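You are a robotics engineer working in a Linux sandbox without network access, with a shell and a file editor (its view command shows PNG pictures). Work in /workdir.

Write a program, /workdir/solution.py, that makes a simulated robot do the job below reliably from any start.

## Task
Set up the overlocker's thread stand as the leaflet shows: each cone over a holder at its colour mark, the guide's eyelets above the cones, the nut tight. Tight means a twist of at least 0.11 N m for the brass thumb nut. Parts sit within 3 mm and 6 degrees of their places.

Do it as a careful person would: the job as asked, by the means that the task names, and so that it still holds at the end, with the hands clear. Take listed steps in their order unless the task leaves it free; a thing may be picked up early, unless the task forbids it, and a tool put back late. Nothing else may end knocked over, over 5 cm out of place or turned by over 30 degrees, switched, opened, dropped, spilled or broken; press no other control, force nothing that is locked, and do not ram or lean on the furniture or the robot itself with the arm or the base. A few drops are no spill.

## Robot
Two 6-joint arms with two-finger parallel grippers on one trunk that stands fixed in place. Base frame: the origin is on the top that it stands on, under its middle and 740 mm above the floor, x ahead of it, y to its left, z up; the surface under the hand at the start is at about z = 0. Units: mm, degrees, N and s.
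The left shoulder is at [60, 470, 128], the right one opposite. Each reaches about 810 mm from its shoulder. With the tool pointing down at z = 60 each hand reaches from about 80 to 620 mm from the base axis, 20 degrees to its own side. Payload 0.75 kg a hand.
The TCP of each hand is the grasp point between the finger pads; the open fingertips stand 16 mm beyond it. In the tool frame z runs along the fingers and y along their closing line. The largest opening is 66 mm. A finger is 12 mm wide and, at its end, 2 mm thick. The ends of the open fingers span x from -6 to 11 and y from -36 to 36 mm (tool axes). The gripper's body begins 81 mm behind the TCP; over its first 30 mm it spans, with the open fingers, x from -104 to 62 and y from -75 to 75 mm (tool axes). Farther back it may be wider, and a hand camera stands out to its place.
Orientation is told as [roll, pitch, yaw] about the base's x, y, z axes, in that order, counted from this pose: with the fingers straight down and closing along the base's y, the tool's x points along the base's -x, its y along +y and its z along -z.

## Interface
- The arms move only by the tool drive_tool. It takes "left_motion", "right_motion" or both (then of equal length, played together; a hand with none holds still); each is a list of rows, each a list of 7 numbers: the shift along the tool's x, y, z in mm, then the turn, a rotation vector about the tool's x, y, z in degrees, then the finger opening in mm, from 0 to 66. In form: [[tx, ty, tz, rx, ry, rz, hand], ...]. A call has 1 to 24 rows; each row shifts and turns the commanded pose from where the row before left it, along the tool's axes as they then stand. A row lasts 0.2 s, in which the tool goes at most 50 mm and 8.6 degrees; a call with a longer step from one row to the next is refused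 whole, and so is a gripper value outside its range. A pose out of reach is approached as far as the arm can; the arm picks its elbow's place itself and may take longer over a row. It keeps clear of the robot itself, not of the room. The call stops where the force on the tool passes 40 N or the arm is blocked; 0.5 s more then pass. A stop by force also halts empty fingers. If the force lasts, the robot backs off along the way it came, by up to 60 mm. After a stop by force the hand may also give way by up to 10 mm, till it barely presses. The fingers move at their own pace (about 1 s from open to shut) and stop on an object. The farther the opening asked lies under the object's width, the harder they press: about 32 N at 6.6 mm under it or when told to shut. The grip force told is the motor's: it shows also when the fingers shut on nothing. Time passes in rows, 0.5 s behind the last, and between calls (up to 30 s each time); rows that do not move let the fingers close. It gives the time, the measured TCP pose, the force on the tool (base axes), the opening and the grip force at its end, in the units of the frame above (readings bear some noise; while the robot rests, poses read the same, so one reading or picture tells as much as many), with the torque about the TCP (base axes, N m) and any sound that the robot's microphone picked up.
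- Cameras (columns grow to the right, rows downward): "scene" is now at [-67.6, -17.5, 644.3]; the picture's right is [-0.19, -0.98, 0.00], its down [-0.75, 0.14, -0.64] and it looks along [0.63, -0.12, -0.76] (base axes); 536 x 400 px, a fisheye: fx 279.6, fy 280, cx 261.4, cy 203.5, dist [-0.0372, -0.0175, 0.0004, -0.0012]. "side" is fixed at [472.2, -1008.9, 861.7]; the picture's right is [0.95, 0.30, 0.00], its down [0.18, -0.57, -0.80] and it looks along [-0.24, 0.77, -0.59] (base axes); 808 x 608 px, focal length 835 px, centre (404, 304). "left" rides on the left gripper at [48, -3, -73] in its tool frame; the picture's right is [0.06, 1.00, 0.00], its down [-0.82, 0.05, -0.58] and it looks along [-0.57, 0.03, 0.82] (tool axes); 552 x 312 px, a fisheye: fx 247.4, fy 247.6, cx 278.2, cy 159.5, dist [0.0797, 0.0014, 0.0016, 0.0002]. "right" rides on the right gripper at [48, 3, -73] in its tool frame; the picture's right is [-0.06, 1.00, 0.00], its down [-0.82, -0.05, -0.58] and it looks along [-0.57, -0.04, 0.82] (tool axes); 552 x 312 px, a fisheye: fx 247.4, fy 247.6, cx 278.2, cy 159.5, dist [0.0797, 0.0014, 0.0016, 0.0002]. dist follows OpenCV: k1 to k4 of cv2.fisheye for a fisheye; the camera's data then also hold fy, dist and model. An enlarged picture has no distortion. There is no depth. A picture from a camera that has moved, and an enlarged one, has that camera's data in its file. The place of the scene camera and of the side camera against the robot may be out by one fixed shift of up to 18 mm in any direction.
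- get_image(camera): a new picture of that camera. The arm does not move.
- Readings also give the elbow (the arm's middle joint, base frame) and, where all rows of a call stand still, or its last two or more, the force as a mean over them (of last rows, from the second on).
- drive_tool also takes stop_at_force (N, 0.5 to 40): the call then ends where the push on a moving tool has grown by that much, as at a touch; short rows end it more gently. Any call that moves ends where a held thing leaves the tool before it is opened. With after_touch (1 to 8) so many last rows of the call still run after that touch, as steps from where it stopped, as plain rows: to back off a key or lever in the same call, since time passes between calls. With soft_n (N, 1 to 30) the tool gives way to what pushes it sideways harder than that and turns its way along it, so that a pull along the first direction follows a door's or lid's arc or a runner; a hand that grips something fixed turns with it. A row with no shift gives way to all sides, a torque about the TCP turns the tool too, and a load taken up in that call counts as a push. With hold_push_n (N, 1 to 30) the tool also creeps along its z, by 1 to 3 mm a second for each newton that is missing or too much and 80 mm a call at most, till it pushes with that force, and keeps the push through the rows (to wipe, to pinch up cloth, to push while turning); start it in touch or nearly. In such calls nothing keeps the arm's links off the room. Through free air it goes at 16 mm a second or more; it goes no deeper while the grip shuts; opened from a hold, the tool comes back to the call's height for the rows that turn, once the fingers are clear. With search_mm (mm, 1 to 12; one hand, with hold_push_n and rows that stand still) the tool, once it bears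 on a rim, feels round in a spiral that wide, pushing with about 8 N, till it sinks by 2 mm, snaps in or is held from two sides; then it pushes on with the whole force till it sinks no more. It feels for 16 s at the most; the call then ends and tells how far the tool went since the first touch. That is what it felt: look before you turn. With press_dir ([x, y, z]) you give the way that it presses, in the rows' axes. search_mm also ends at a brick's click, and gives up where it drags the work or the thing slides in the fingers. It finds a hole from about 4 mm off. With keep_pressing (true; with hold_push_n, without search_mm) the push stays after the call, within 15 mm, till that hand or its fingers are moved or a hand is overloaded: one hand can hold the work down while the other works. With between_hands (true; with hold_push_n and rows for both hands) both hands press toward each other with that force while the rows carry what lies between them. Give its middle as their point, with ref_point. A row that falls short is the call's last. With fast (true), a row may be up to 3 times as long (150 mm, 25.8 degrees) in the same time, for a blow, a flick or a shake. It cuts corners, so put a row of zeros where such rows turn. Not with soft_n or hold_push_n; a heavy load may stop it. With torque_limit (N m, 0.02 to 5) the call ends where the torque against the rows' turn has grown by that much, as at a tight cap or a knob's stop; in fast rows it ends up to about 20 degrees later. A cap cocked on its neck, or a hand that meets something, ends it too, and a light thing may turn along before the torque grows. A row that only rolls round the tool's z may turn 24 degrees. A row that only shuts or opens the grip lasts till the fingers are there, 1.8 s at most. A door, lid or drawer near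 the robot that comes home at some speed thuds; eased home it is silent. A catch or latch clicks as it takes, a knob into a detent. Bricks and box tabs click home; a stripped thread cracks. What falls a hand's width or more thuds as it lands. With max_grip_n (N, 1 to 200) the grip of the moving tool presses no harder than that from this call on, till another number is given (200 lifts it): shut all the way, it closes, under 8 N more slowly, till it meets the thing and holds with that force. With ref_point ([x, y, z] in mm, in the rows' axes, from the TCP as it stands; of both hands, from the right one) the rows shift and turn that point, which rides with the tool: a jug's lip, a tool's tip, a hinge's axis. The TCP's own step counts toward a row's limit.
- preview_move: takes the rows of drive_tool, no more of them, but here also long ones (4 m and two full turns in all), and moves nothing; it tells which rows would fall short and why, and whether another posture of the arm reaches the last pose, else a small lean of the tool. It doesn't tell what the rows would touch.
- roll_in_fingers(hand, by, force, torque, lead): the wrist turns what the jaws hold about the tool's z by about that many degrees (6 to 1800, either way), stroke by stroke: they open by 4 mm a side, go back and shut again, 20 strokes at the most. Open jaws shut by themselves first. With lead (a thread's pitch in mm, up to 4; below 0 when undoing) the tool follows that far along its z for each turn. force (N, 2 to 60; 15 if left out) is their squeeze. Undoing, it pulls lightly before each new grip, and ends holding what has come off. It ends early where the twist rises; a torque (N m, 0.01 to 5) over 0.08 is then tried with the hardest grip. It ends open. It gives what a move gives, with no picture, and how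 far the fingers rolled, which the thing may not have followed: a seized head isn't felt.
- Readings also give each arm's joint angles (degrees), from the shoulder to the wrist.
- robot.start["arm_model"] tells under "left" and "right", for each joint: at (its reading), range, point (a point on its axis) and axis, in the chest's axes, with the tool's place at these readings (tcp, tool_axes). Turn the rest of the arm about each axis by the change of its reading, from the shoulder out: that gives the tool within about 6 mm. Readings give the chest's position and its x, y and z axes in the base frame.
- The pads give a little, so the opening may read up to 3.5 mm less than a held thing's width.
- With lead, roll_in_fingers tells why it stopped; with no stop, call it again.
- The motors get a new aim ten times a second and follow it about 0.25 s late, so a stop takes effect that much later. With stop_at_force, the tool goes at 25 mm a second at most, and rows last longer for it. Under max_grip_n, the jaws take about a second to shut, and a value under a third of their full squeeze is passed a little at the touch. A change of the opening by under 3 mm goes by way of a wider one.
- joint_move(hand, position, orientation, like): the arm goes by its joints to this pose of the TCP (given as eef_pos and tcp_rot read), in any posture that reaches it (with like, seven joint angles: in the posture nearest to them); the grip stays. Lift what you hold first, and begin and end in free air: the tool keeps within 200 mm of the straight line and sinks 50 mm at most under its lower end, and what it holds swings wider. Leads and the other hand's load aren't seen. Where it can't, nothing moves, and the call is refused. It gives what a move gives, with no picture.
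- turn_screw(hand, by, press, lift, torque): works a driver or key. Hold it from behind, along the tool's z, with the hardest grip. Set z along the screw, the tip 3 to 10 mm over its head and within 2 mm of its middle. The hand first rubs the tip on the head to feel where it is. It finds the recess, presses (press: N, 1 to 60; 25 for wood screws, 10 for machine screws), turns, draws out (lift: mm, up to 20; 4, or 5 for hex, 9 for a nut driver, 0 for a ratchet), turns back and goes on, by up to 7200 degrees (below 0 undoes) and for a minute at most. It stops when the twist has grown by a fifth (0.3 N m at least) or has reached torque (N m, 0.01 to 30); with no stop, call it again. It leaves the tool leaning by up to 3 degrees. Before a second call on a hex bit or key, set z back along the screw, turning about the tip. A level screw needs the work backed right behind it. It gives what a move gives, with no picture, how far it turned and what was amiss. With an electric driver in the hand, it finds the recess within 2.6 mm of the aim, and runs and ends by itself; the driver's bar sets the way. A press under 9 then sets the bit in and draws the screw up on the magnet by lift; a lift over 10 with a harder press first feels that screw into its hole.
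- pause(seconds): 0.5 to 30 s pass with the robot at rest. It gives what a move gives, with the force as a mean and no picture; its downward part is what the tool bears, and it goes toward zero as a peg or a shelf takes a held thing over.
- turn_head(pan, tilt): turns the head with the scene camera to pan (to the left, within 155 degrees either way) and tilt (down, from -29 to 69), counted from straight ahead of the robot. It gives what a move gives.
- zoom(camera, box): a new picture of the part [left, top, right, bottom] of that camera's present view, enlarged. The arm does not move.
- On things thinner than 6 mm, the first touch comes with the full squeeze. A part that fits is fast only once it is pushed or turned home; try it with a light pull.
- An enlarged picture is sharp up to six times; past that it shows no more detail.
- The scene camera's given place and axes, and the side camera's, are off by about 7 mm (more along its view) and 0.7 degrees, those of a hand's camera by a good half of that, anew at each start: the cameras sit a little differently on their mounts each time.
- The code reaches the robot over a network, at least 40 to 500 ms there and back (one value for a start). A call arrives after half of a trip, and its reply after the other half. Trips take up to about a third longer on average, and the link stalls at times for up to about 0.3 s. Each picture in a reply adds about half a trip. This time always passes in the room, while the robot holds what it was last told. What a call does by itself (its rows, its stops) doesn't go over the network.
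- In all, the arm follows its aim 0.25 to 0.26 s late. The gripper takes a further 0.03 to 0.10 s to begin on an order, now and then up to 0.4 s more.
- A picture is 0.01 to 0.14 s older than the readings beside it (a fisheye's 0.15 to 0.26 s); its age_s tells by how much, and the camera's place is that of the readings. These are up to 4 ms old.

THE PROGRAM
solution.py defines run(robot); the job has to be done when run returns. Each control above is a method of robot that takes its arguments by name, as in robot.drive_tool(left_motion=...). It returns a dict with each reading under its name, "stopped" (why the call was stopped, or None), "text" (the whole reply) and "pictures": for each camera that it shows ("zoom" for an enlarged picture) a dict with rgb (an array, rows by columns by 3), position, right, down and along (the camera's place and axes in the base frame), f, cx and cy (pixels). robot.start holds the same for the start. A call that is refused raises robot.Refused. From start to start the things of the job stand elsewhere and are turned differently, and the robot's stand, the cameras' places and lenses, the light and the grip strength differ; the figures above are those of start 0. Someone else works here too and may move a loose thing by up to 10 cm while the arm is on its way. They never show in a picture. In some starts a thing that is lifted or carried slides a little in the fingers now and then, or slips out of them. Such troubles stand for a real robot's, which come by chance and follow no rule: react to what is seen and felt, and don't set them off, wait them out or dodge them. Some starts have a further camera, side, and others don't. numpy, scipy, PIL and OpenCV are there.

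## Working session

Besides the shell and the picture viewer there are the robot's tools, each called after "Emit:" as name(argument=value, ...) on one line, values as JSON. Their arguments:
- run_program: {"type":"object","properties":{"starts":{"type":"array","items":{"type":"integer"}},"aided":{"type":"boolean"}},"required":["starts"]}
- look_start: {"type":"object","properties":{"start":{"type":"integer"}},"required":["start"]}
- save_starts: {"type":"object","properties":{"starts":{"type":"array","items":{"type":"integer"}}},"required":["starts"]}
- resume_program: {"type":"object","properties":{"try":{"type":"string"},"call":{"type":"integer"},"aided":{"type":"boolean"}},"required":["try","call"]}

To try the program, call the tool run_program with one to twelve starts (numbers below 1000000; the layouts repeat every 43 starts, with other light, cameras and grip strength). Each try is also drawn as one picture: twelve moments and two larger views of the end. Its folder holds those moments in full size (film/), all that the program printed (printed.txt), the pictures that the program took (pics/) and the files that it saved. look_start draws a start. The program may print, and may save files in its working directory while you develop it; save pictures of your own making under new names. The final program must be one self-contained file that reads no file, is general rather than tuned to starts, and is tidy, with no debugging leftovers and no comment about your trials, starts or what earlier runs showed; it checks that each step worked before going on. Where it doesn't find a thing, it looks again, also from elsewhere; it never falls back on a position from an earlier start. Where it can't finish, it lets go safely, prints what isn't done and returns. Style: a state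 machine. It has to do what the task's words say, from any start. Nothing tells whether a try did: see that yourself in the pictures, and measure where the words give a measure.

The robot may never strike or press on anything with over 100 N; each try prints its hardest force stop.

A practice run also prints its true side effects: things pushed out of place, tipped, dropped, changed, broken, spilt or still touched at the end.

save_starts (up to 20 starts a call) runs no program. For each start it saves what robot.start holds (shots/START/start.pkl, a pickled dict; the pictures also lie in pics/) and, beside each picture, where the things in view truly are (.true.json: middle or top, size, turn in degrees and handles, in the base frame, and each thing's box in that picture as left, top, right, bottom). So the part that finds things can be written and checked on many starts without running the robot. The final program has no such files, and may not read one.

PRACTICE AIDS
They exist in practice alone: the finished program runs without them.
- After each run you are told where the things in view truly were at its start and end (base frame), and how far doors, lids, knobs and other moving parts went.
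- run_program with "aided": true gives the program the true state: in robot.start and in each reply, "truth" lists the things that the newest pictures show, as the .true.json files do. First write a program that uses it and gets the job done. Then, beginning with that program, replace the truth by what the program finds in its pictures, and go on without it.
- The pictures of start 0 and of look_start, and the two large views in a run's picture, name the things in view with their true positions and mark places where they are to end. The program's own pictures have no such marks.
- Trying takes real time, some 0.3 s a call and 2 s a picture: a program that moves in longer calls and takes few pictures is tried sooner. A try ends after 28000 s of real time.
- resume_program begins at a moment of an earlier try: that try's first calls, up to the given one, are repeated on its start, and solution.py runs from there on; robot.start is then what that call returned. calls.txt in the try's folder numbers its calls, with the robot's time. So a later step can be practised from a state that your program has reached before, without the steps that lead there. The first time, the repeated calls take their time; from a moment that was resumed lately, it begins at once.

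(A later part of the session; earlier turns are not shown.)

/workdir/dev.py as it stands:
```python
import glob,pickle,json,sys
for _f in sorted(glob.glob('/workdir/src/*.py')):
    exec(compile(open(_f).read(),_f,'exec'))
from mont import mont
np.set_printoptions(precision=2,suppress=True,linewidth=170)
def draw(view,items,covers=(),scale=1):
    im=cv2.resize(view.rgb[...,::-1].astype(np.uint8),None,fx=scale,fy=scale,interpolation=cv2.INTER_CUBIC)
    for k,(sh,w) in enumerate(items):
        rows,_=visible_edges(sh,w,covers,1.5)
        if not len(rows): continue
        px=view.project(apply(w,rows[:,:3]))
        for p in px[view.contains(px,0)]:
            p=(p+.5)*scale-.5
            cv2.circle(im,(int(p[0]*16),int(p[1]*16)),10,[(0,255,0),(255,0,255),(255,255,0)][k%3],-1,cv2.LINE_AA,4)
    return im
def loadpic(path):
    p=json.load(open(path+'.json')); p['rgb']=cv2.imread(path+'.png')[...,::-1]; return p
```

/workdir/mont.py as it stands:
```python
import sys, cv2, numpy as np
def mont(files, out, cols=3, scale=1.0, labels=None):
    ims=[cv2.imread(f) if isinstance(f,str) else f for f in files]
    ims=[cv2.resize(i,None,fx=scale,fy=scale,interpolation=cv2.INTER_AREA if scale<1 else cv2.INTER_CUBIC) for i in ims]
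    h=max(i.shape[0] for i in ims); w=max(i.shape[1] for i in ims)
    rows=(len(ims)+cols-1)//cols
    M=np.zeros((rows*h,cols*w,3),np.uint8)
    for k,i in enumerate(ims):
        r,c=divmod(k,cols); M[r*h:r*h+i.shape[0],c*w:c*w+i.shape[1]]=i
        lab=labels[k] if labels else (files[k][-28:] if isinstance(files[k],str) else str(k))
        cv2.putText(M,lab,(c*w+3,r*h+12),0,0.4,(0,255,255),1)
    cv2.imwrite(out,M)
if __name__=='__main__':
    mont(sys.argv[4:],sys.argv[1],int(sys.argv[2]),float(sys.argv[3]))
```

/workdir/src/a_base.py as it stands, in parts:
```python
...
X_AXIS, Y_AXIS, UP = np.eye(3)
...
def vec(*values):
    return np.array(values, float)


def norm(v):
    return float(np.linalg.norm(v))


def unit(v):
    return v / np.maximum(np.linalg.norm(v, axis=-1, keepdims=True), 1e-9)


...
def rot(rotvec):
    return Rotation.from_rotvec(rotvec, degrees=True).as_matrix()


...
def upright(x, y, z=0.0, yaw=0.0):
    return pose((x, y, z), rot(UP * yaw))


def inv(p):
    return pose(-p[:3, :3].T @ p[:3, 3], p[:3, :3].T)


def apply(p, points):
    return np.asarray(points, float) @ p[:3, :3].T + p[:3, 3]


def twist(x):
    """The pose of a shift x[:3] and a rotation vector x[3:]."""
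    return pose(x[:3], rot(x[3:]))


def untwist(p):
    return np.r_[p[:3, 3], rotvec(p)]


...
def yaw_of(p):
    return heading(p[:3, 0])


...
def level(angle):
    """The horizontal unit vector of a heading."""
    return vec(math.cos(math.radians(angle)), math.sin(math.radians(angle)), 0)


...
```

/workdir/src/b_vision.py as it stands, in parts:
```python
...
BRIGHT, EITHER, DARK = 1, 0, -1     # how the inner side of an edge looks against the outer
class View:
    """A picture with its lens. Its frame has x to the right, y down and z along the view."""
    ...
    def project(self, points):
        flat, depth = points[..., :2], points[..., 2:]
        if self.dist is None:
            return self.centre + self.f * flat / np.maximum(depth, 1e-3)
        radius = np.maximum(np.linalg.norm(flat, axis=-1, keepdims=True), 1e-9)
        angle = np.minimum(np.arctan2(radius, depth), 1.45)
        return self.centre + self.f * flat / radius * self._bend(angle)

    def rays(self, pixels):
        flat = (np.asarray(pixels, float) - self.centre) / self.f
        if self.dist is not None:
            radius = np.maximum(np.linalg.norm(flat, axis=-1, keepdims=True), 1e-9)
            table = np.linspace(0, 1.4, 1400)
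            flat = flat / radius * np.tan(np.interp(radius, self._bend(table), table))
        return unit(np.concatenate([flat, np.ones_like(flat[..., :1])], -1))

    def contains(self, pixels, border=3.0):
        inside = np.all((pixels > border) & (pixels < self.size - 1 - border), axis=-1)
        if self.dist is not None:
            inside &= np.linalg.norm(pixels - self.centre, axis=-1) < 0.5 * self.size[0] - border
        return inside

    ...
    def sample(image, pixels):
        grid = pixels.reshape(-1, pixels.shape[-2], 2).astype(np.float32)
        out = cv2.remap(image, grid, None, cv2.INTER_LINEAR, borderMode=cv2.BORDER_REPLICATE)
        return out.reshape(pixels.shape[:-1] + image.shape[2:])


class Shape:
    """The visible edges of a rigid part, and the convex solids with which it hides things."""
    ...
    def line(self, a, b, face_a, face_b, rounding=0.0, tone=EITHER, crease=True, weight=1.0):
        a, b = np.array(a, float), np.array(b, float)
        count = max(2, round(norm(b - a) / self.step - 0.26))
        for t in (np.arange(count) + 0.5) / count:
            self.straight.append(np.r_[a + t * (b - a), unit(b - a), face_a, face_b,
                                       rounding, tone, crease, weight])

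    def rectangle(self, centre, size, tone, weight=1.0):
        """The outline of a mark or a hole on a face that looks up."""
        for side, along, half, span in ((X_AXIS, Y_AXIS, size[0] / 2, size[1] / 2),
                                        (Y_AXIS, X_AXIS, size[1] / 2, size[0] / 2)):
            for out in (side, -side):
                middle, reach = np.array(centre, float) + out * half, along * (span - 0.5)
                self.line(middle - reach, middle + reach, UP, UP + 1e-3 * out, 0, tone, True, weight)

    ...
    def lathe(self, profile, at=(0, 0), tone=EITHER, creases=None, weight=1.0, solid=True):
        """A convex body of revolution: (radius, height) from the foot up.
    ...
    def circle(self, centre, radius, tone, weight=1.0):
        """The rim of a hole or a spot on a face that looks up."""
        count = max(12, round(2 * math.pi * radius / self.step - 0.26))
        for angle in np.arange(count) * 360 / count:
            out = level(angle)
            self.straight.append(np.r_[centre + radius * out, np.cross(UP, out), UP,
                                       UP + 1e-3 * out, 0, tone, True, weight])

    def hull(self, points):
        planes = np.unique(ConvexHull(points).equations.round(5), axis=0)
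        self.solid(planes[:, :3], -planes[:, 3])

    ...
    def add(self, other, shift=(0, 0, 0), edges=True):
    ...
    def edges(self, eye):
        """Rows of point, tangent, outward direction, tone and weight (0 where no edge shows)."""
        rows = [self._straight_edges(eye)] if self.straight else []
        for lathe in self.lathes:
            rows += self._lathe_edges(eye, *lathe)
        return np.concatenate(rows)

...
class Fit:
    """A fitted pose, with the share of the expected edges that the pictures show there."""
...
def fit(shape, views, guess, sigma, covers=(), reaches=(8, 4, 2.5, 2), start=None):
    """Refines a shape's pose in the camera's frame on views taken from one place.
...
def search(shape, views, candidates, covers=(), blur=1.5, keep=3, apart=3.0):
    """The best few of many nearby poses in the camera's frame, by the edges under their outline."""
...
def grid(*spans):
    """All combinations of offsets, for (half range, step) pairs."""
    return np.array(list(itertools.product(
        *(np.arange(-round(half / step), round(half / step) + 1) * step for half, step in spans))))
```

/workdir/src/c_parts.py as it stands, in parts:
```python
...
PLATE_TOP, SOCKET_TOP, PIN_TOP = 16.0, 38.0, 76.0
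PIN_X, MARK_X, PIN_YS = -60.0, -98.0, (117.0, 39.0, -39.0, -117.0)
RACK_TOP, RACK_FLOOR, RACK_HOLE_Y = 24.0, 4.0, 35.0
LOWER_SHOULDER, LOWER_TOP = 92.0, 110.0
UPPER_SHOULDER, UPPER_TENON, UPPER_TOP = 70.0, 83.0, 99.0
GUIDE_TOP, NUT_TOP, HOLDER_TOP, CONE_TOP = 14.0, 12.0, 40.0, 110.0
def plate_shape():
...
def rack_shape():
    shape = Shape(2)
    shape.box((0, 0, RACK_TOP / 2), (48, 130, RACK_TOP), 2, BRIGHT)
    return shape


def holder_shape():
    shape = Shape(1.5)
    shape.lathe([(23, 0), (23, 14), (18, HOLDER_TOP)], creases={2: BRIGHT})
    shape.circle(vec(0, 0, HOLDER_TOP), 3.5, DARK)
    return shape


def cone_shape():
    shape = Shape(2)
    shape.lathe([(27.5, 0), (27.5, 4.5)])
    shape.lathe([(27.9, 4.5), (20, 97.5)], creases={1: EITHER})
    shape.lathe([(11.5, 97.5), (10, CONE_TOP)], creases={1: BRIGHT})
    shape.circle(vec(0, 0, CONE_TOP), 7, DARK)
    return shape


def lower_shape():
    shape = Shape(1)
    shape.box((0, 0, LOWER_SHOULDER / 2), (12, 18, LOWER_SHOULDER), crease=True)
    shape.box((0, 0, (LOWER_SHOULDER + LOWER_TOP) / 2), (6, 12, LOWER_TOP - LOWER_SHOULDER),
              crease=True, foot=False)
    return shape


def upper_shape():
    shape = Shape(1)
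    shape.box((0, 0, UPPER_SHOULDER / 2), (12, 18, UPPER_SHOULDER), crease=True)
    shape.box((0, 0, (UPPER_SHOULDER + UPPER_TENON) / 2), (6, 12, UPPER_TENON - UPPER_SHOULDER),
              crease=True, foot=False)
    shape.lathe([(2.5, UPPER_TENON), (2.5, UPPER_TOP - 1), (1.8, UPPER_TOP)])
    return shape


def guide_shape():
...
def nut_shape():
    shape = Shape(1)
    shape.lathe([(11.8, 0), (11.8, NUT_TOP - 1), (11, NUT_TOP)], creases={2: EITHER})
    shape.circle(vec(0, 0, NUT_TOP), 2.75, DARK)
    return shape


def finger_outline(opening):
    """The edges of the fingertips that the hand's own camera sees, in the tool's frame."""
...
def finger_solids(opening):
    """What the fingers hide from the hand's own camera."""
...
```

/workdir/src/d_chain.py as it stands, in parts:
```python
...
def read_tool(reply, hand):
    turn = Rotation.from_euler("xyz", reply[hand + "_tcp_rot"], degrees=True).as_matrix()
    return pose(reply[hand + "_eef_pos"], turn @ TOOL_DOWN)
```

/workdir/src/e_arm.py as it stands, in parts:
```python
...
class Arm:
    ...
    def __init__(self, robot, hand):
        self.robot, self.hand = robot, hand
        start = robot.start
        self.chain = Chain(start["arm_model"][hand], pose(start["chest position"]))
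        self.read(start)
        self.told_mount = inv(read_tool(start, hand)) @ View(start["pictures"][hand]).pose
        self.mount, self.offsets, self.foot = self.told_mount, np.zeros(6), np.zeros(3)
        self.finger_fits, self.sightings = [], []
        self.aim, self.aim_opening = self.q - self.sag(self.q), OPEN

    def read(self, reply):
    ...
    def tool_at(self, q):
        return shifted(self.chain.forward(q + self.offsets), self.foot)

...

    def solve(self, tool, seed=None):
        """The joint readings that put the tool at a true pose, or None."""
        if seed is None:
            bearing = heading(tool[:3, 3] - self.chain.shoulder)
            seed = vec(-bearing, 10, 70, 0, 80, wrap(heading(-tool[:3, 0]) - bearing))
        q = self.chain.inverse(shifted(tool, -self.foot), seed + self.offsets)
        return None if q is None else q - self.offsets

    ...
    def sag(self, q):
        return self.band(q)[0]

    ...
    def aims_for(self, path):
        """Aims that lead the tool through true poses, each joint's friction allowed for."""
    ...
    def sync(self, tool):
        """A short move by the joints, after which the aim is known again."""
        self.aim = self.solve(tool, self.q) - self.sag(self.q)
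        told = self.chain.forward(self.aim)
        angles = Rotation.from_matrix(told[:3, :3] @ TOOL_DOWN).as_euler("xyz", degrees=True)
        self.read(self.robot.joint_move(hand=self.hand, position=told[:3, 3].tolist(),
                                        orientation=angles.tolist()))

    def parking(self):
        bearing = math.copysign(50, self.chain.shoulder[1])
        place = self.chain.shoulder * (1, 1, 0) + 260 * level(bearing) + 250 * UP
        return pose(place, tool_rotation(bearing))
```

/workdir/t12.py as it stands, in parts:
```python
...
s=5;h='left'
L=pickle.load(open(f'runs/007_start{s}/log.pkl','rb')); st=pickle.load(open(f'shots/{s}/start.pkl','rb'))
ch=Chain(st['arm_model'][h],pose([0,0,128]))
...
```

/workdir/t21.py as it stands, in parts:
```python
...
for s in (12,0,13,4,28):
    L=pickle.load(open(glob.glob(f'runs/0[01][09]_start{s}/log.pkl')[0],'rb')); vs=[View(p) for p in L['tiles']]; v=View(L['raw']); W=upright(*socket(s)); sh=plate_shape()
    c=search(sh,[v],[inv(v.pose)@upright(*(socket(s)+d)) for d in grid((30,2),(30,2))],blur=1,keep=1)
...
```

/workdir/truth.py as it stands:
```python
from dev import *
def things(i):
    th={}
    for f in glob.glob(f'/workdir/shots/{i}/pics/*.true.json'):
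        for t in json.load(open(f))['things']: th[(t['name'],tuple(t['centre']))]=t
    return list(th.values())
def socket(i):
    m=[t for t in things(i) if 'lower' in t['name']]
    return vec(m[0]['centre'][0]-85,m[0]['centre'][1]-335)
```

View /workdir/v/a.png

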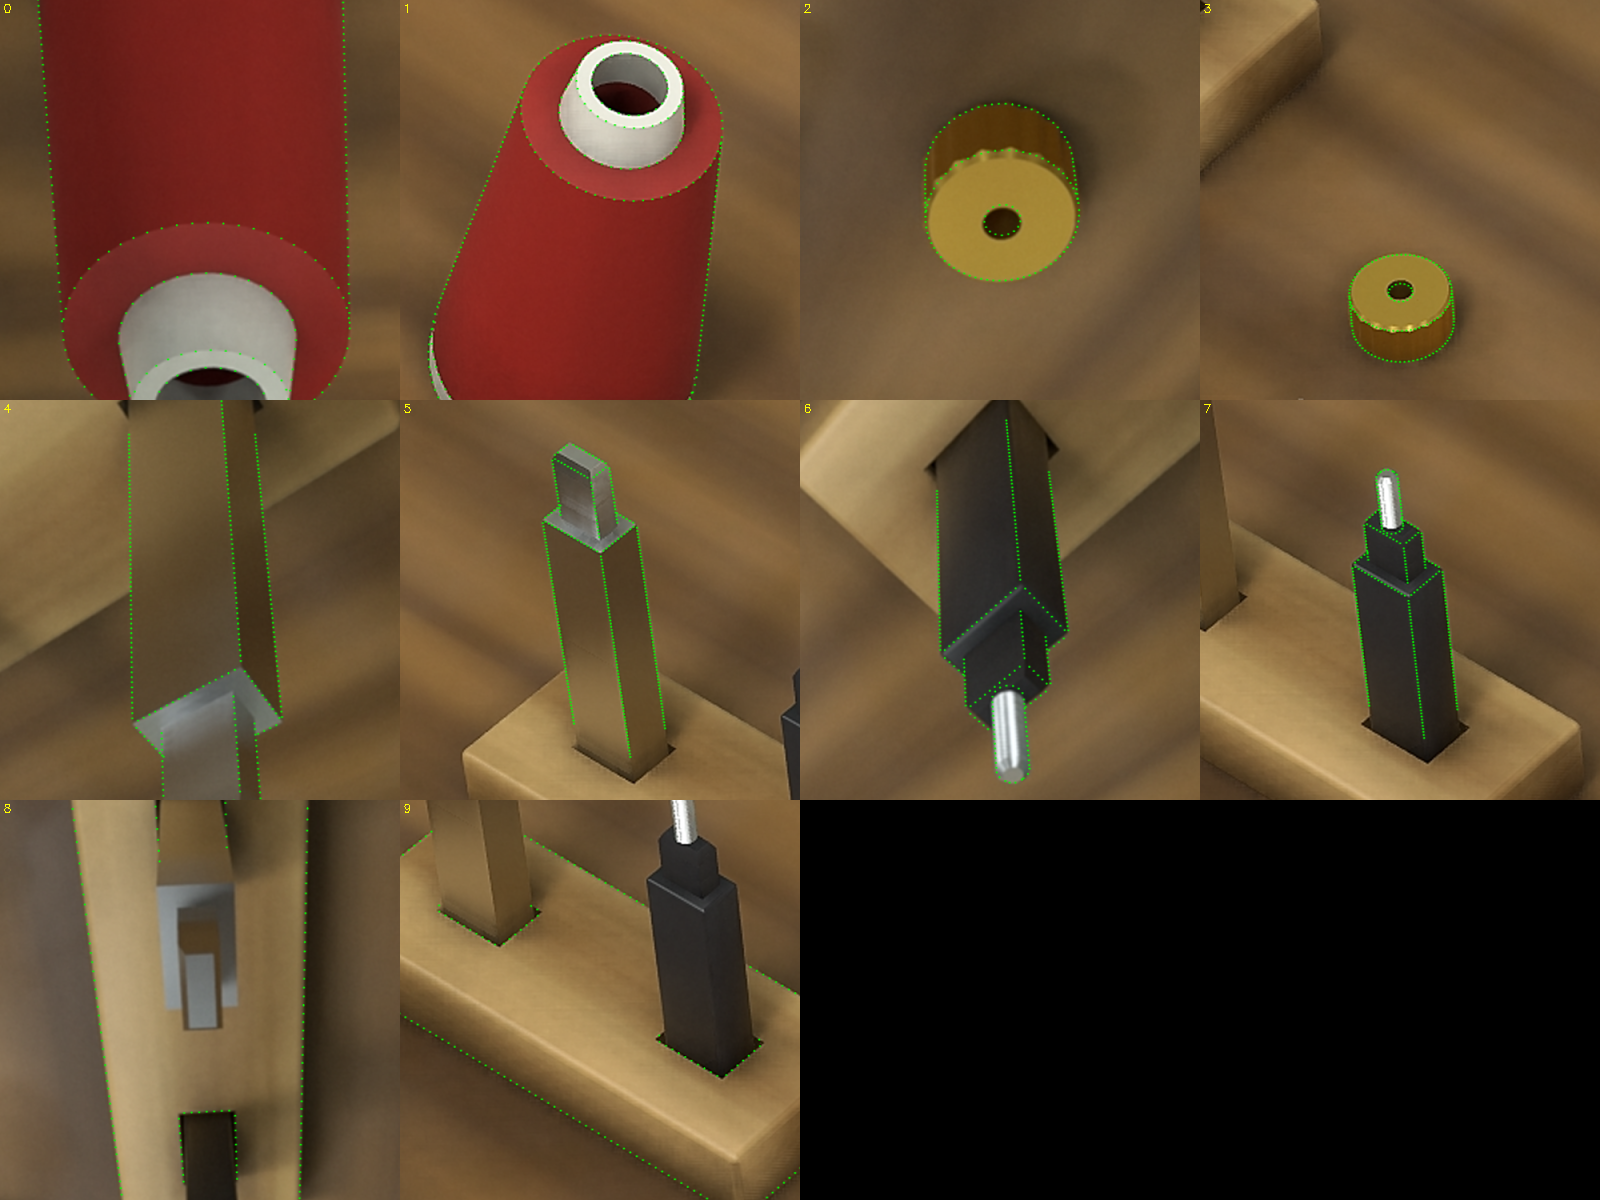

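```bash
cd /workdir && python3 - <<'E'
s=open('src/c_parts.py').read()
s=s.replace("RACK_TOP, RACK_FLOOR, RACK_HOLE_Y = 24.0, 4.0, 35.0","RACK_TOP, RACK_FLOOR, RACK_HOLE_Y = 22.0, 4.0, 35.0")
s=s.replace("LOWER_SHOULDER, LOWER_TOP = 92.0, 110.0","LOWER_SHOULDER, LOWER_TOP = 90.0, 110.0")
s=s.replace("(48, 130, RACK_TOP), 2, BRIGHT)","(50, 130, RACK_TOP), 2, crease=True)")
s=s.replace("""    shape.lathe([(27.5, 0), (27.5, 4.5)])
    shape.lathe([(27.9, 4.5), (20, 97.5)], creases={1: EITHER})
    shape.lathe([(11.5, 97.5), (10, CONE_TOP)], creases={1: BRIGHT})
    shape.circle(vec(0, 0, CONE_TOP), 7, DARK)""","""    shape.lathe([(29.2, 0), (28.3, 6.3)])
    shape.lathe([(29.25, 6.3), (21, 97.8)], creases={1: EITHER})
    shape.lathe([(13, 97.8), (11, CONE_TOP)], creases={1: BRIGHT})
    shape.circle(vec(0, 0, CONE_TOP), 7.9, DARK)""")
s=s.replace("""    shape.box((0, 0, (LOWER_SHOULDER + LOWER_TOP) / 2), (6, 12, LOWER_TOP - LOWER_SHOULDER),
              crease=True, foot=False)
""","""    shape.box((0, 0, (LOWER_SHOULDER + LOWER_TOP - 1) / 2), (6, 12, LOWER_TOP - 1 - LOWER_SHOULDER),
              crease=True, foot=False)
    shape.rectangle((0, 0, LOWER_TOP), (4, 10), EITHER)
""")
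s=s.replace("(12, 18, UPPER_SHOULDER), crease=True)","(12, 18, UPPER_SHOULDER), 0.8, crease=True)")
s=s.replace("def holder_shape():",'''def leaflet_shape():
    """The leaflet's board on its easel; the frame lies at the middle of its lower edge."""
    shape, face = Shape(5), unit(vec(-265, 0, 148))
    corners = [(0, 210.5, 1), (0, -210.5, 1), (148, -210.5, 265), (148, 210.5, 265)]
    for a, b, out in zip(corners, np.roll(corners, -1, 0), (-UP, -Y_AXIS, UP, Y_AXIS)):
        shape.line(a, b, face, face + 1e-3 * out, 0, BRIGHT)
    shape.hull(corners + [(190, 210.5, 0), (190, -210.5, 0)])
    return shape


def holder_shape():''')
s+='''# Colours against the plate's white: brightness, red over green and green over blue, as logarithms,
# and how far each may stray.
TINTS = {"white": ((0.0, 0.0, 0.0), (0.25, 0.08, 0.09)),
         "table": ((-0.5, 0.26, 0.33), (0.35, 0.07, 0.11)),
         "beech": ((-0.3, 0.2, 0.34), (0.1, 0.04, 0.08)),
         "grey": ((-0.5, 0.0, -0.03), (0.25, 0.08, 0.12)),
         "brass": ((-0.35, 0.17, 0.75), (0.4, 0.07, 0.22)),
         "yellow": ((-0.25, 0.21, 1.3), (0.4, 0.12, 0.45)),
         "teal": ((-0.5, -0.75, -0.06), (0.4, 0.3, 0.15)),
         "black": ((-1.5, 0.03, -0.02), (0.45, 0.12, 0.14)),
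         "red": ((-0.45, 0.95, 0.1), (0.4, 0.3, 0.16))}
THREADS = ("yellow", "teal", "black", "red")


def likeness(colours, white, tint):
    """How much colours are like a tint, from 0 to 1."""
    ratio = np.log((colours + 12) / (white + 12))
    features = np.stack([ratio.max(-1), ratio[..., 0] - ratio[..., 1],
                         ratio[..., 1] - ratio[..., 2]], -1)
    middle, spread = TINTS[tint]
    return np.exp(-0.5 * np.sum(((features - middle) / spread) ** 2, -1))


class Kind:
    """A sort of thing: its shape, and points of it or beside it with the tint they show."""

    def __init__(self, name, shape, tints, size, period):
        self.name, self.shape, self.size = name, shape, size
        self.period = period        # the turn after which it looks the same; 0 for a round thing
        self.tints = {tint: np.array(points, float) for tint, points in tints.items()}


def along_y(ys, x, z):
    return [(x, y, z) for y in ys]


def cone_kind(tint):
    body = [(-10, y, z) for y in (-12, 0, 12) for z in (25, 50, 75)]
    beside = along_y((-38, 38), 0, 45)
    return Kind(tint + " cone", cone_shape(), {tint: body, "not " + tint: beside}, 70, 0)


PLATE = Kind("plate", plate_shape(), {
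    "white": [(x, y, 16) for x in (-85, -35, 8) for y in (-155, -80, 25, 80, 155)],
    "table": [(x, y, 0) for x in (-117, 48) for y in (-140, 0, 140)] + along_y((-185, 185), -42, 0)},
    180, 360)
LEAFLET = Kind("leaflet", leaflet_shape(), {
    "white": [(0.56 * z, y, z) for y in (-203, 203) for z in (20, 90, 160, 240)]
    + along_y((-150, -50, 50, 150), 4, 7),
    "table": along_y((-180, -60, 60, 180), -10, 0),
    "not white": [(0.56 * z, y, z) for y in (-232, 232) for z in (160, 240)]}, 250, 360)
LOWER = Kind("lower mast", lower_shape(), {"grey": [(0, 0, 100)]}, 65, 180)
UPPER = Kind("upper mast", upper_shape(), {"black": [(0, 0, z) for z in (30, 45, 60)]}, 60, 180)
RACK = Kind("rack", rack_shape(), {
    "beech": [(x, y, RACK_TOP) for x in (-18, 18) for y in (-55, -10, 10, 55)],
    "not beech": along_y((-40, 0, 40), -36, 0) + along_y((-80, 80), 0, 0),
    "black": [(0, -RACK_HOLE_Y, z) for z in (35, 50, 65)]}, 95, 360)
HOLDER = Kind("holder", holder_shape(), {
    "white": [(0, -11, 40), (0, 11, 40), (11, 0, 40), (-11, 0, 40), (-19, 0, 25)],
    "not white": [(0, -32, 20), (0, 32, 20), (34, 0, 40), (-34, 0, 0)]}, 36, 0)
CONES = {tint: cone_kind(tint) for tint in THREADS}
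GUIDE = Kind("guide", guide_shape(), {
    "grey": along_y((-120, -85, -50, -18, 18, 50, 85, 120), 0, 11),
    "table": along_y((-80, 0, 80), -26, 0) + along_y((-146, 146), 0, 7)}, 145, 360)
NUT = Kind("nut", nut_shape(), {
    "brass": [(*(6.5 * level(a))[:2], NUT_TOP) for a in range(0, 360, 60)],
    "not brass": [(*(21 * level(a))[:2], 6) for a in range(0, 360, 60)]}, 22, 0)


'''
open('src/c_parts.py','w').write(s)
s=open('src/e_arm.py').read()
s=s.replace("math.copysign(50, self","math.copysign(12, self").replace("260 * level(bearing) + 250 * UP","240 * level(bearing) + 250 * UP")
open('src/e_arm.py','w').write(s)
E
cat > src/f_head.py <<'E'
# --------------------------------------------------------------------------- the head camera

TABLE_X, TABLE_Y = (-70, 700), (-660, 660)


def zoom_on(robot, camera, lens, points, least):
    """An enlarged picture of some points in the camera's frame."""
    pixels = np.clip(lens.project(points), 0, lens.size)
    low, high = pixels.min(0), pixels.max(0)
    half = np.clip((high - low).max(), least, lens.size[1]) / 2
    middle = np.clip((low + high) / 2, half, lens.size - half)
    box = [int(v) for v in (*(middle - half), *(middle + half))]
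    return View(robot.zoom(camera=camera, box=box)["pictures"]["zoom"])


def ball(where, radius):
    return where + radius * np.r_[np.eye(3), -np.eye(3)]


class Head:
    """Finds things on the table: by their colours first, then by their edges in a closer view."""

    def __init__(self, robot):
        self.robot = robot
        self.correction = np.eye(4)     # from the camera's told pose to its true one
        self.white = None

    def look(self, pan=0, tilt=56):
        self.robot.turn_head(pan=pan, tilt=tilt)
        self.take(View(self.robot.get_image(camera="scene")["pictures"]["scene"]))

    def take(self, view):
        self.view, self.maps = view, {}
        self.soft = cv2.GaussianBlur(view.rgb, (0, 0), 0.6)

    @property
    def camera(self):
        return self.view.pose @ self.correction

    def colours(self, points):
        pixels = self.view.project(apply(inv(self.camera), points))
        return View.sample(self.soft, pixels[None])[0]

    def tint_map(self, tint):
        if tint.startswith("not "):
            return 1 - self.tint_map(tint[4:])
        if tint not in self.maps:
            self.maps[tint] = likeness(self.soft, self.white, tint).astype(np.float32)
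        return self.maps[tint]

    def scores(self, kind, places, yaws):
        """How well the picture's colours agree with the thing standing at each place."""
        back, score = inv(self.camera), np.ones(len(places))
        cos, sin = np.cos(np.radians(yaws))[:, None], np.sin(np.radians(yaws))[:, None]
        for tint, (x, y, z) in ((tint, points.T) for tint, points in kind.tints.items()):
            hopeful = np.flatnonzero(score > 0.12)
            for i in np.array_split(hopeful, 1 + len(hopeful) // 30000) if len(hopeful) else ():
                points = np.stack([cos[i] * x - sin[i] * y, sin[i] * x + cos[i] * y, 0 * cos[i] + z], -1)
                pixels = self.view.project(apply(back, points + places[i, None]))
                score[i] *= View.sample(self.tint_map(tint), pixels).mean(1)
        return score

    def proposals(self, kind, free, count):
        """The likeliest poses of a thing on the free part of the table."""
        step = 3 if kind.size < 30 else 5 if kind.size < 100 else 7
        places = np.mgrid[slice(*TABLE_X, step), slice(*TABLE_Y, step), 0:1].reshape(3, -1).T * 1.0
        places = places[free(places)]
        sight = places - self.camera[:3, 3]
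        turns = [np.degrees(np.arctan2(sight[:, 1], sight[:, 0]))]
        if kind.period:
            span = 24 if kind in (PLATE, LEAFLET) else kind.period / 2
            turns = [np.full(len(places), a) for a in np.arange(-span, span, 4 if kind.size > 100 else 10)]
        scores = np.array([self.scores(kind, places, yaws) for yaws in turns])
        yaws, scores = np.array(turns)[scores.argmax(0), np.arange(len(places))], scores.max(0)
        found = []
        while len(found) < count and scores.max() > 0.1:
            best = scores.argmax()
            found.append(upright(*places[best], yaws[best]))
            scores[np.linalg.norm(places - places[best], axis=1) < 0.7 * kind.size] = 0
        return found

    def examine(self, kind, guess, covers=(), sigma=(15, 15, 1, 0.2, 0.2, 8)):
        """Fits a thing's edges near a guess, in an enlarged picture."""
        back = inv(self.camera)
        corners = kind.shape.edges(apply(inv(guess), self.camera[:3, 3]))[:, :3]
        seen = np.concatenate([apply(back @ guess, corners + d) for d in ball(np.zeros(3), 20)])
        views = [zoom_on(self.robot, "scene", self.view, seen, 80)]
        covers = [(shape, back @ at) for shape, at in covers]
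        fits = []
        for turn in (0, 180) if kind is GUIDE else (0,):
            middle = back @ guess @ upright(0, 0, 0, turn)
            near = [middle @ upright(x, y, 0, yaw)
                    for x, y, yaw in grid((15, 1.5), (15, 1.5), (6 * bool(kind.period), 1.5))]
            fits += [fit(kind.shape, views, middle, sigma, covers, start=start)
                     for start in search(kind.shape, views, near, covers, blur=2, keep=2)]
        return max(fits, key=lambda f: f.support, default=Fit(back @ guess, 0, 0, 9.9, None))

    def find_plate(self):
        """The stand's pose, or None. The plate also gives the white and the camera's true tilt."""
        table = self.colours(np.mgrid[100:450:10, -300:300:10, 0:1].reshape(3, -1).T)
        self.white = np.median(table[table.sum(1) > np.percentile(table.sum(1), 90)], 0)
        for guess in self.proposals(PLATE, lambda places: places[:, 0] > 80, 3):
            seen = self.examine(PLATE, guess, sigma=(20, 20, 12, 1, 1, 8))
            if seen.support > 0.7:
                rough = self.camera @ seen.pose
                stand = upright(*rough[:2, 3], 0, yaw_of(rough))
                self.correction = inv(self.view.pose) @ stand @ inv(seen.pose)
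                self.white = np.median(self.colours(apply(stand, PLATE.tints["white"])), 0)
                self.maps = {}
                return stand
        return None

    def find(self, kind, count, free, covers):
        """The poses of up to so many things of a kind that stand on the table."""
        found = []
        for guess in self.proposals(kind, free, count + 3):
            seen = self.examine(kind, guess, covers)
            where = self.camera @ seen.pose
            self.log.append((kind.name, where[:2, 3].round(), round(seen.support, 2)))
            if seen.support > 0.6 and all(norm((where - other)[:2, 3]) > 20 for other in found):
                found.append(upright(*where[:2, 3], 0, yaw_of(where)))
            if len(found) == count:
                break
        return found

    def marks(self, stand):
        """The colour of the mark at each pin, from the robot's left to its right."""
        seen = [np.median(self.colours(apply(stand, along_y((y - 10, y, y + 10), MARK_X, PLATE_TOP))), 0)
                for y in PIN_YS]
        return max(itertools.permutations(THREADS),
                   key=lambda order: sum(np.log(likeness(colour, self.white, tint) + 1e-12)
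                                         for colour, tint in zip(seen, order)))


E
cat > t22.py <<'E'
from truth import *
import dev,time
class R:
    def zoom(s,camera,box):
        # synthesize a zoom from the tiles / raw
        v=s.raw; a,b=v.rays(vec(*box[:2])),v.rays(vec(*box[2:])); a=a[:2]/a[2]; b=b[:2]/b[2]
        cs=v.rays(np.array([[box[i],box[j]] for i in(0,2) for j in(1,3)])); cs=cs[:,:2]/cs[:,2:]; a,b=cs.min(0),cs.max(0)
        f=536/(b-a).max(); p=dict(s.pic); p.pop('dist'); p.pop('model'); p.pop('fy'); p.update(f=f,cx=-a[0]*f,cy=-a[1]*f,rgb=np.zeros((536,536,3)))
        z=View(p); rays=z.rays(np.mgrid[0:536,0:536][::-1].transpose(1,2,0)); im=View.sample(v.rgb,v.project(rays))
        for t in s.tiles:
            px=t.project(rays); m=t.contains(px,0); part=View.sample(t.rgb,px)
            if m.mean()>.5: im[m]=part[m]*(im[m].mean()/part[m].mean())
        p['rgb']=im; return {'pictures':{'zoom':p}}
for s in map(int,sys.argv[1:]):
    r=R(); g=glob.glob(f'runs/0[01][09]_start{s}/log.pkl')
    if g: L=pickle.load(open(g[0],'rb')); r.pic=L['raw']; r.tiles=[View(p) for p in L['tiles']]
    else: r.pic=pickle.load(open(f'shots/{s}/start.pkl','rb'))['pictures']['scene']; r.tiles=[]
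    r.raw=View(r.pic); H=Head(r); H.log=[]; H.take(r.raw); t=time.time(); W=H.find_plate(); B=upright(*socket(s))@inv(W); print(s,untwist(B),H.marks(W),round(time.time()-t,1))
    def free(P):
        q=apply(inv(W),P); return ~((abs(q[:,0]+42.6)<66)&(abs(q[:,1])<168))
    for k,n in [(LEAFLET,1),(RACK,1),(GUIDE,1),(HOLDER,4),(NUT,1)]+[(c,1) for c in CONES.values()]:
        t=time.time(); H.log=[]; F=H.find(k,n,free,[(PLATE.shape,W)])
        T=[vec(*t['centre'][:2]) for t in things(s) if all(w in t['name'] for w in k.name.split())] or [socket(s)+(85,300)]
        print('  ',k.name,[(min(((B@f)[:2,3]-c for c in T),key=norm).round(),round(yaw_of(B@f)) if k.period else '') for f in F],[l[2] for l in H.log],round(time.time()-t,1))
E
python3 t22.py 12 13 28 19 2>&1 | sed 's/array//g'
```

```text
12 [-5.18  0.37  0.    0.    0.    0.53] ('yellow', 'teal', 'black', 'red') 2.3
   leaflet [(([-94.,  -6.]), 3)] [0.97] 1.7
   rack [(([-1., -0.]), 0)] [0.75] 3.8
   guide [(([30.,  3.]), 8)] [0.8] 7.3
   holder [(([ 0., -1.]), ''), (([1., 0.]), ''), (([ 0., -1.]), ''), (([ 0., -0.]), '')] [0.95, 0.98, 0.98, 0.95] 1.1
   nut [(([ 1., -0.]), '')] [0.43, 0.86] 0.7
   yellow cone [(([ 2., -2.]), '')] [0.92] 0.4
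   teal cone [(([ 0., -1.]), '')] [0.94] 0.4
   black cone [(([ 1., -2.]), '')] [0.47, 0.98] 1.0
   red cone [(([ 1., -1.]), '')] [0.96] 0.6
13 [-2.57  3.53  0.    0.    0.    0.48] ('yellow', 'teal', 'black', 'red') 2.0
   leaflet [(([-94.,  -6.]), 4)] [0.99] 2.2
   rack [(([-1., -0.]), 0)] [0.85] 5.2
   guide [(([30.,  1.]), 4)] [0.86] 6.4
   holder [(([ 1., -0.]), ''), (([ 0., -0.]), ''), (([0., 0.]), ''), (([ 0., -0.]), '')] [0.89, 0.99, 0.48, 0.95, 0.99] 1.9
   nut [(([-0., -0.]), '')] [0.81] 0.5
   yellow cone [(([-0.,  0.]), '')] [0.87] 0.5
   teal cone [(([-0.,  0.]), '')] [0.93] 0.5
   black cone [] [0.37, 0.41, 0.09, 0.34] 1.0
   red cone [(([ 0., -1.]), '')] [0.97] 0.4
28 [-2.76  0.52  0.    0.    0.   -0.07] ('yellow', 'teal', 'black', 'red') 2.0
   leaflet [(([-94.,  -1.]), 0)] [0.99] 2.0
   rack [] [0.58, 0.17, 0.3, 0.22] 5.5
   guide [(([-29.,  -9.]), -163)] [0.85] 6.7
   holder [(([ 0., -0.]), ''), (([ 1., -0.]), ''), (([ 0., -0.]), ''), (([0., 0.]), '')] [0.96, 0.98, 0.98, 0.94] 2.0
   nut [(([1., 0.]), '')] [0.82] 0.8
   yellow cone [(([-1., -1.]), '')] [0.91] 0.2
   teal cone [(([ 1., -0.]), '')] [0.93] 0.6
   black cone [(([-0., -1.]), '')] [0.33, 0.32, 0.92] 1.5
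   red cone [(([ 1., -1.]), '')] [0.93] 0.5
19 [-1.26 -4.77  0.    0.    0.   -0.39] ('yellow', 'teal', 'black', 'red') 2.1
   leaflet [(([  85., -265.]), 8)] [1.0] 1.9
   rack [(([-2., -0.]), 0)] [0.66] 5.1
   guide [(([29., -2.]), -4)] [0.95] 7.5
   holder [(([-1., -0.]), ''), (([ 0., -0.]), ''), (([-0.,  0.]), ''), (([-0., -0.]), '')] [0.97, 0.93, 0.97, 0.92] 1.5
   nut [(([ 1., -0.]), '')] [0.46, 0.76] 1.2
   yellow cone [(([ 0., -0.]), '')] [0.92] 0.7
   teal cone [(([ 1., -0.]), '')] [0.95] 0.7
   black cone [(([ 1., -1.]), '')] [0.37, 0.92] 1.1
   red cone [(([ 0., -0.]), '')] [0.91] 0.5
```

```bash
cd /workdir && cat > src/g_hand.py <<'E'
# -------------------------------------------------------------------------- the hand cameras

class Sight:
    """Enlarged pictures from a hand's camera while the arm rests."""

    def __init__(self, arm, *targets, least=110):
        """Each target is a set of points in the table's frame that one picture is to show."""
        self.arm, before = arm, arm.q
        back = inv(arm.tool @ arm.mount)
        self.views = [zoom_on(arm.robot, arm.hand, arm.lens, apply(back, points), least)
                      for points in targets]
        arm.read(arm.robot.pause(seconds=0.5))
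        self.q, self.opening = (before + arm.q) / 2, arm.opening
        self.fingers = finger_solids(self.opening)

    @property
    def tool(self):
        return self.arm.tool_at(self.q)

    @property
    def camera(self):
        return self.tool @ self.arm.mount

    def covers(self, things):
        back = inv(self.camera)
        return [(self.fingers, inv(self.arm.mount))] + [(shape, back @ at) for shape, at in things]

    def find(self, shape, guess, sigma, offsets, things=(), blur=2.0, keep=3):
        """Fits a shape near a guess, setting out from the best of some offsets in its own frame."""
        covers, middle = self.covers(things), inv(self.camera) @ guess
        starts = search(shape, self.views, middle @ twists(offsets), covers, blur, keep)
        fits = [fit(shape, self.views, middle, sigma, covers, start=start) for start in starts]
        best = max(fits, key=lambda f: f.support, default=Fit(middle, 0, 0, 9.9, None))
        best.pose = self.camera @ best.pose
        return best

    def fix_fingers(self):
        """Calibrates the camera's mount on the fingertips."""
        shape, guess = finger_outline(self.opening), inv(self.arm.told_mount)
        spans = [(2, 1)] * 3 if self.arm.finger_fits else [(11, 1), (11, 1), (10, 2)]
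        near = inv(self.arm.mount) @ twists(grid(*spans))
        fits = [fit(shape, self.views, guess, (5, 5, 5, 0.4, 0.4, 0.4), start=start)
                for start in search(shape, self.views, near, blur=2, keep=8, apart=2)]
        best = max(fits, key=lambda f: f.support)
        self.seen = best
        if best.support > 0.85:
            self.arm.finger_fits.append(best)
            self.arm.calibrate()
        return best.support > 0.85

    def fix_stand(self, stand, things=()):
        """Calibrates the arm on the plate, so that it is truest where it stands now."""
        shape, guess, covers = PLATE.shape, inv(self.camera) @ stand, self.covers(things)
        span = (9, 3.5, 2)[min(len(self.arm.sightings), 2)]
        near = twists(np.pad(grid((span, 0.7), (span, 0.7), (span // 3 * 2, 3)), ((0, 0), (3, 0)))) @ guess
        sigma = (30, 30, 30, 6, 6, 6) if len(self.arm.sightings) < 3 else (4, 4, 4, 1, 1, 1)
        fits = [fit(shape, self.views, guess, sigma, covers, (10, 6, 4, 2.5, 2), start)
                for start in search(shape, self.views, near, covers, blur=2.5, keep=4, apart=4)]
        best = max(fits, key=lambda f: f.support * math.sqrt(f.count), default=None)
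        self.seen = best
        if best is None or best.support < 0.68 or best.count < 60:
            return False
        self.arm.sightings.append((self.q, inv(best.pose), stand, best.information))
        self.arm.calibrate()
        return True


E
python3 - <<'E'
import os
os.chdir('/workdir')
s=open('src/a_base.py').read()
s=s.replace('''def untwist(p):''','''def twists(rows):
    """Many twists at once; columns left out are zero."""
    rows = np.pad(rows, ((0, 0), (0, 6 - rows.shape[1])))
    out = np.tile(np.eye(4), (len(rows), 1, 1))
    out[:, :3, :3], out[:, :3, 3] = rot(rows[:, 3:]), rows[:, :3]
    return out


def untwist(p):''')
open('src/a_base.py','w').write(s)
s=open('src/e_arm.py').read()
s=s.replace('''        self.told_mount = inv(read_tool(start, hand)) @ View(start["pictures"][hand]).pose
''','''        self.lens = View(start["pictures"][hand])
        self.told_mount = inv(read_tool(start, hand)) @ self.lens.pose
''')
s=s.replace('''    def solve(self, tool''','''    def calibrate(self):
        """Fits the joints' zero points, the camera's mount and the foot to all that was seen."""
        def whitener(information, floor):
            spread = 0.5 * np.linalg.inv(information) + np.diag(np.square(floor))
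            return np.linalg.cholesky(np.linalg.inv(spread)).T

        floor = vec(0.4, 0.4, 0.4, 0.08, 0.08, 0.08)
        fingers = [(inv(f.pose), whitener(f.information, 0.3 * floor)) for f in self.finger_fits]
        stands = [(q, seen, stand, whitener(information, floor * (0.2 if q is self.sightings[-1][0] else 1)))
                  for q, seen, stand, information in self.sightings]

        def misses(x):
            self.offsets, self.mount, self.foot = x[:6], self.told_mount @ twist(x[6:12]), x[12:]
            rows = [x / np.r_[np.full(6, 3.0), 6, 6, 6, 0.6, 0.6, 0.6, 12, 12, 1.5]]
            rows += [weigh @ untwist(seen @ inv(self.mount)) for seen, weigh in fingers]
            rows += [weigh @ untwist(seen @ inv(self.tool_at(q) @ self.mount) @ stand)
                     for q, seen, stand, weigh in stands]
            return np.concatenate(rows)

        x = np.r_[self.offsets, untwist(inv(self.told_mount) @ self.mount), self.foot]
        self.misses = misses(least_squares(misses, x, loss="soft_l1", f_scale=2, max_nfev=12, ftol=1e-3).x)

    def solve(self, tool''')
s=s.replace('''        self.aim = self.solve(tool, self.q) - self.sag(self.q)
        told''','''        self.aim = self.aims_for([tool])[0]
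        told''')
open('src/e_arm.py','w').write(s)
s=open('src/c_parts.py').read()
s=s.replace('''    beside = along_y((-38, 38), 0, 45)
    return Kind(tint + " cone", cone_shape(), {tint: body, "not " + tint: beside}, 70, 0)''','''    return Kind(tint + " cone", cone_shape(), {
        tint: body, "not " + tint: along_y((-38, 38), 0, 45) + [(-11, 0, 106), (-42, 0, 0)]}, 66, 0)''')
s=s.replace('''RACK = Kind("rack", rack_shape(), {''','''RACK = Kind("rack", rack_shape().add(UPPER.shape, (0, -RACK_HOLE_Y, RACK_FLOOR))
            .add(LOWER.shape, (0, RACK_HOLE_Y, RACK_FLOOR)), {''')
open('src/c_parts.py','w').write(s)
s=open('src/f_head.py').read()
s=s.replace('''        places = places[free(places)]
''','''        tint, points = next(iter(kind.tints.items()))
        pixels = self.view.project(apply(inv(self.camera), places + points.mean(0) * (kind.period > 0, 1, 1)))
        nearby = cv2.dilate(self.tint_map(tint), np.ones((5, 5), np.uint8))
        likely = np.concatenate([View.sample(nearby, part[None])[0] for part in np.array_split(pixels, 6)])
        places = places[free(places) & (likely > 0.25)]
        if not len(places):
            return []
''')
s=s.replace("count + 3)","count + 4)")
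s=s.replace('''            near = [middle @ upright(x, y, 0, yaw)
                    for x, y, yaw in grid((15, 1.5), (15, 1.5), (6 * bool(kind.period), 1.5))]
''','''            near = middle @ twists(sliding(15, 1.5, 6 * bool(kind.period), 1.5))
''')
open('src/f_head.py','w').write(s)
s=open('src/b_vision.py').read()
s=s.rstrip()+'''


def sliding(span, step, turn=0.0, turn_step=1.0):
    """The twists of a thing that is slid and turned on the table."""
    return grid((span, step), (span, step), (0, 1), (0, 1), (0, 1), (turn, turn_step))


'''
open('src/b_vision.py','w').write(s)
s=open('t22.py').read()
s=s.replace("(abs(q[:,1])<168))","(abs(q[:,1])<168))&(np.hypot(P[:,0]-50,abs(P[:,1])-470)>105)&(np.hypot(P[:,0],P[:,1])>65)")
open('t22.py','w').write(s)
E
python3 t22.py 12 13 28 19 4 0 2>&1 | sed 's/array//g' | grep -v "holder\|yellow c\|teal c\|red c"
```

```text
12 [-5.18  0.37  0.    0.    0.    0.53] ('yellow', 'teal', 'black', 'red') 0.8
   leaflet [(([-94.,  -6.]), 3)] [0.97] 0.6
   rack [(([-1., -1.]), 0)] [0.82] 1.3
   guide [(([30.,  3.]), 8)] [0.8] 1.6
   nut [(([ 1., -0.]), '')] [0.43, 0.86] 0.6
   black cone [(([ 1., -2.]), '')] [0.98] 0.5
13 [-2.57  3.53  0.    0.    0.    0.48] ('yellow', 'teal', 'black', 'red') 1.2
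   leaflet [(([-94.,  -6.]), 4)] [0.99] 0.9
   rack [(([-1., -1.]), 0)] [0.84] 1.9
   guide [(([30.,  1.]), 4)] [0.86] 2.3
   nut [(([-0., -0.]), '')] [0.81] 0.5
   black cone [] [0.25, 0.37, 0.21, 0.2, 0.38] 2.3
28 [-2.76  0.52  0.    0.    0.   -0.07] ('yellow', 'teal', 'black', 'red') 1.1
   leaflet [(([-94.,  -1.]), 0)] [0.99] 0.5
   rack [(([-1., -1.]), -1)] [0.72] 1.0
   guide [(([-29.,  -9.]), -163)] [0.85] 1.3
   nut [(([1., 0.]), '')] [0.82] 0.2
   black cone [(([-0., -1.]), '')] [0.92] 0.5
19 [-1.26 -4.77  0.    0.    0.   -0.39] ('yellow', 'teal', 'black', 'red') 1.1
   leaflet [(([  85., -265.]), 8)] [1.0] 0.7
   rack [(([-2., -1.]), 0)] [0.73] 1.6
   guide [(([29., -2.]), -4)] [0.95] 2.1
   nut [(([ 1., -0.]), '')] [0.46, 0.76] 0.9
   black cone [(([ 1., -1.]), '')] [0.92] 0.3
4 [ 4.86 -6.89  0.    0.    0.   -0.08] ('yellow', 'teal', 'black', 'red') 0.6
   leaflet [(([-94.,  -1.]), 1)] [0.98] 0.5
   rack [(([-1., -0.]), -1)] [0.8] 1.1
   guide [(([28., -8.]), -16)] [0.97] 1.3
   nut [(([0., 0.]), '')] [0.86] 0.3
   black cone [(([ 1., -1.]), '')] [0.98] 0.3
0 [-15.61   2.08   0.     0.     0.    -0.22] ('yellow', 'teal', 'black', 'red') 1.2
   leaflet [(([-95.,   2.]), -1)] [0.99] 0.7
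   rack [(([-0., -0.]), 0)] [0.73] 1.7
   guide [(([29., -2.]), -5)] [0.97] 2.3
   nut [(([ 1., -0.]), '')] [0.42, 0.72] 0.9
   black cone [(([ 1., -1.]), '')] [0.97] 0.3
```

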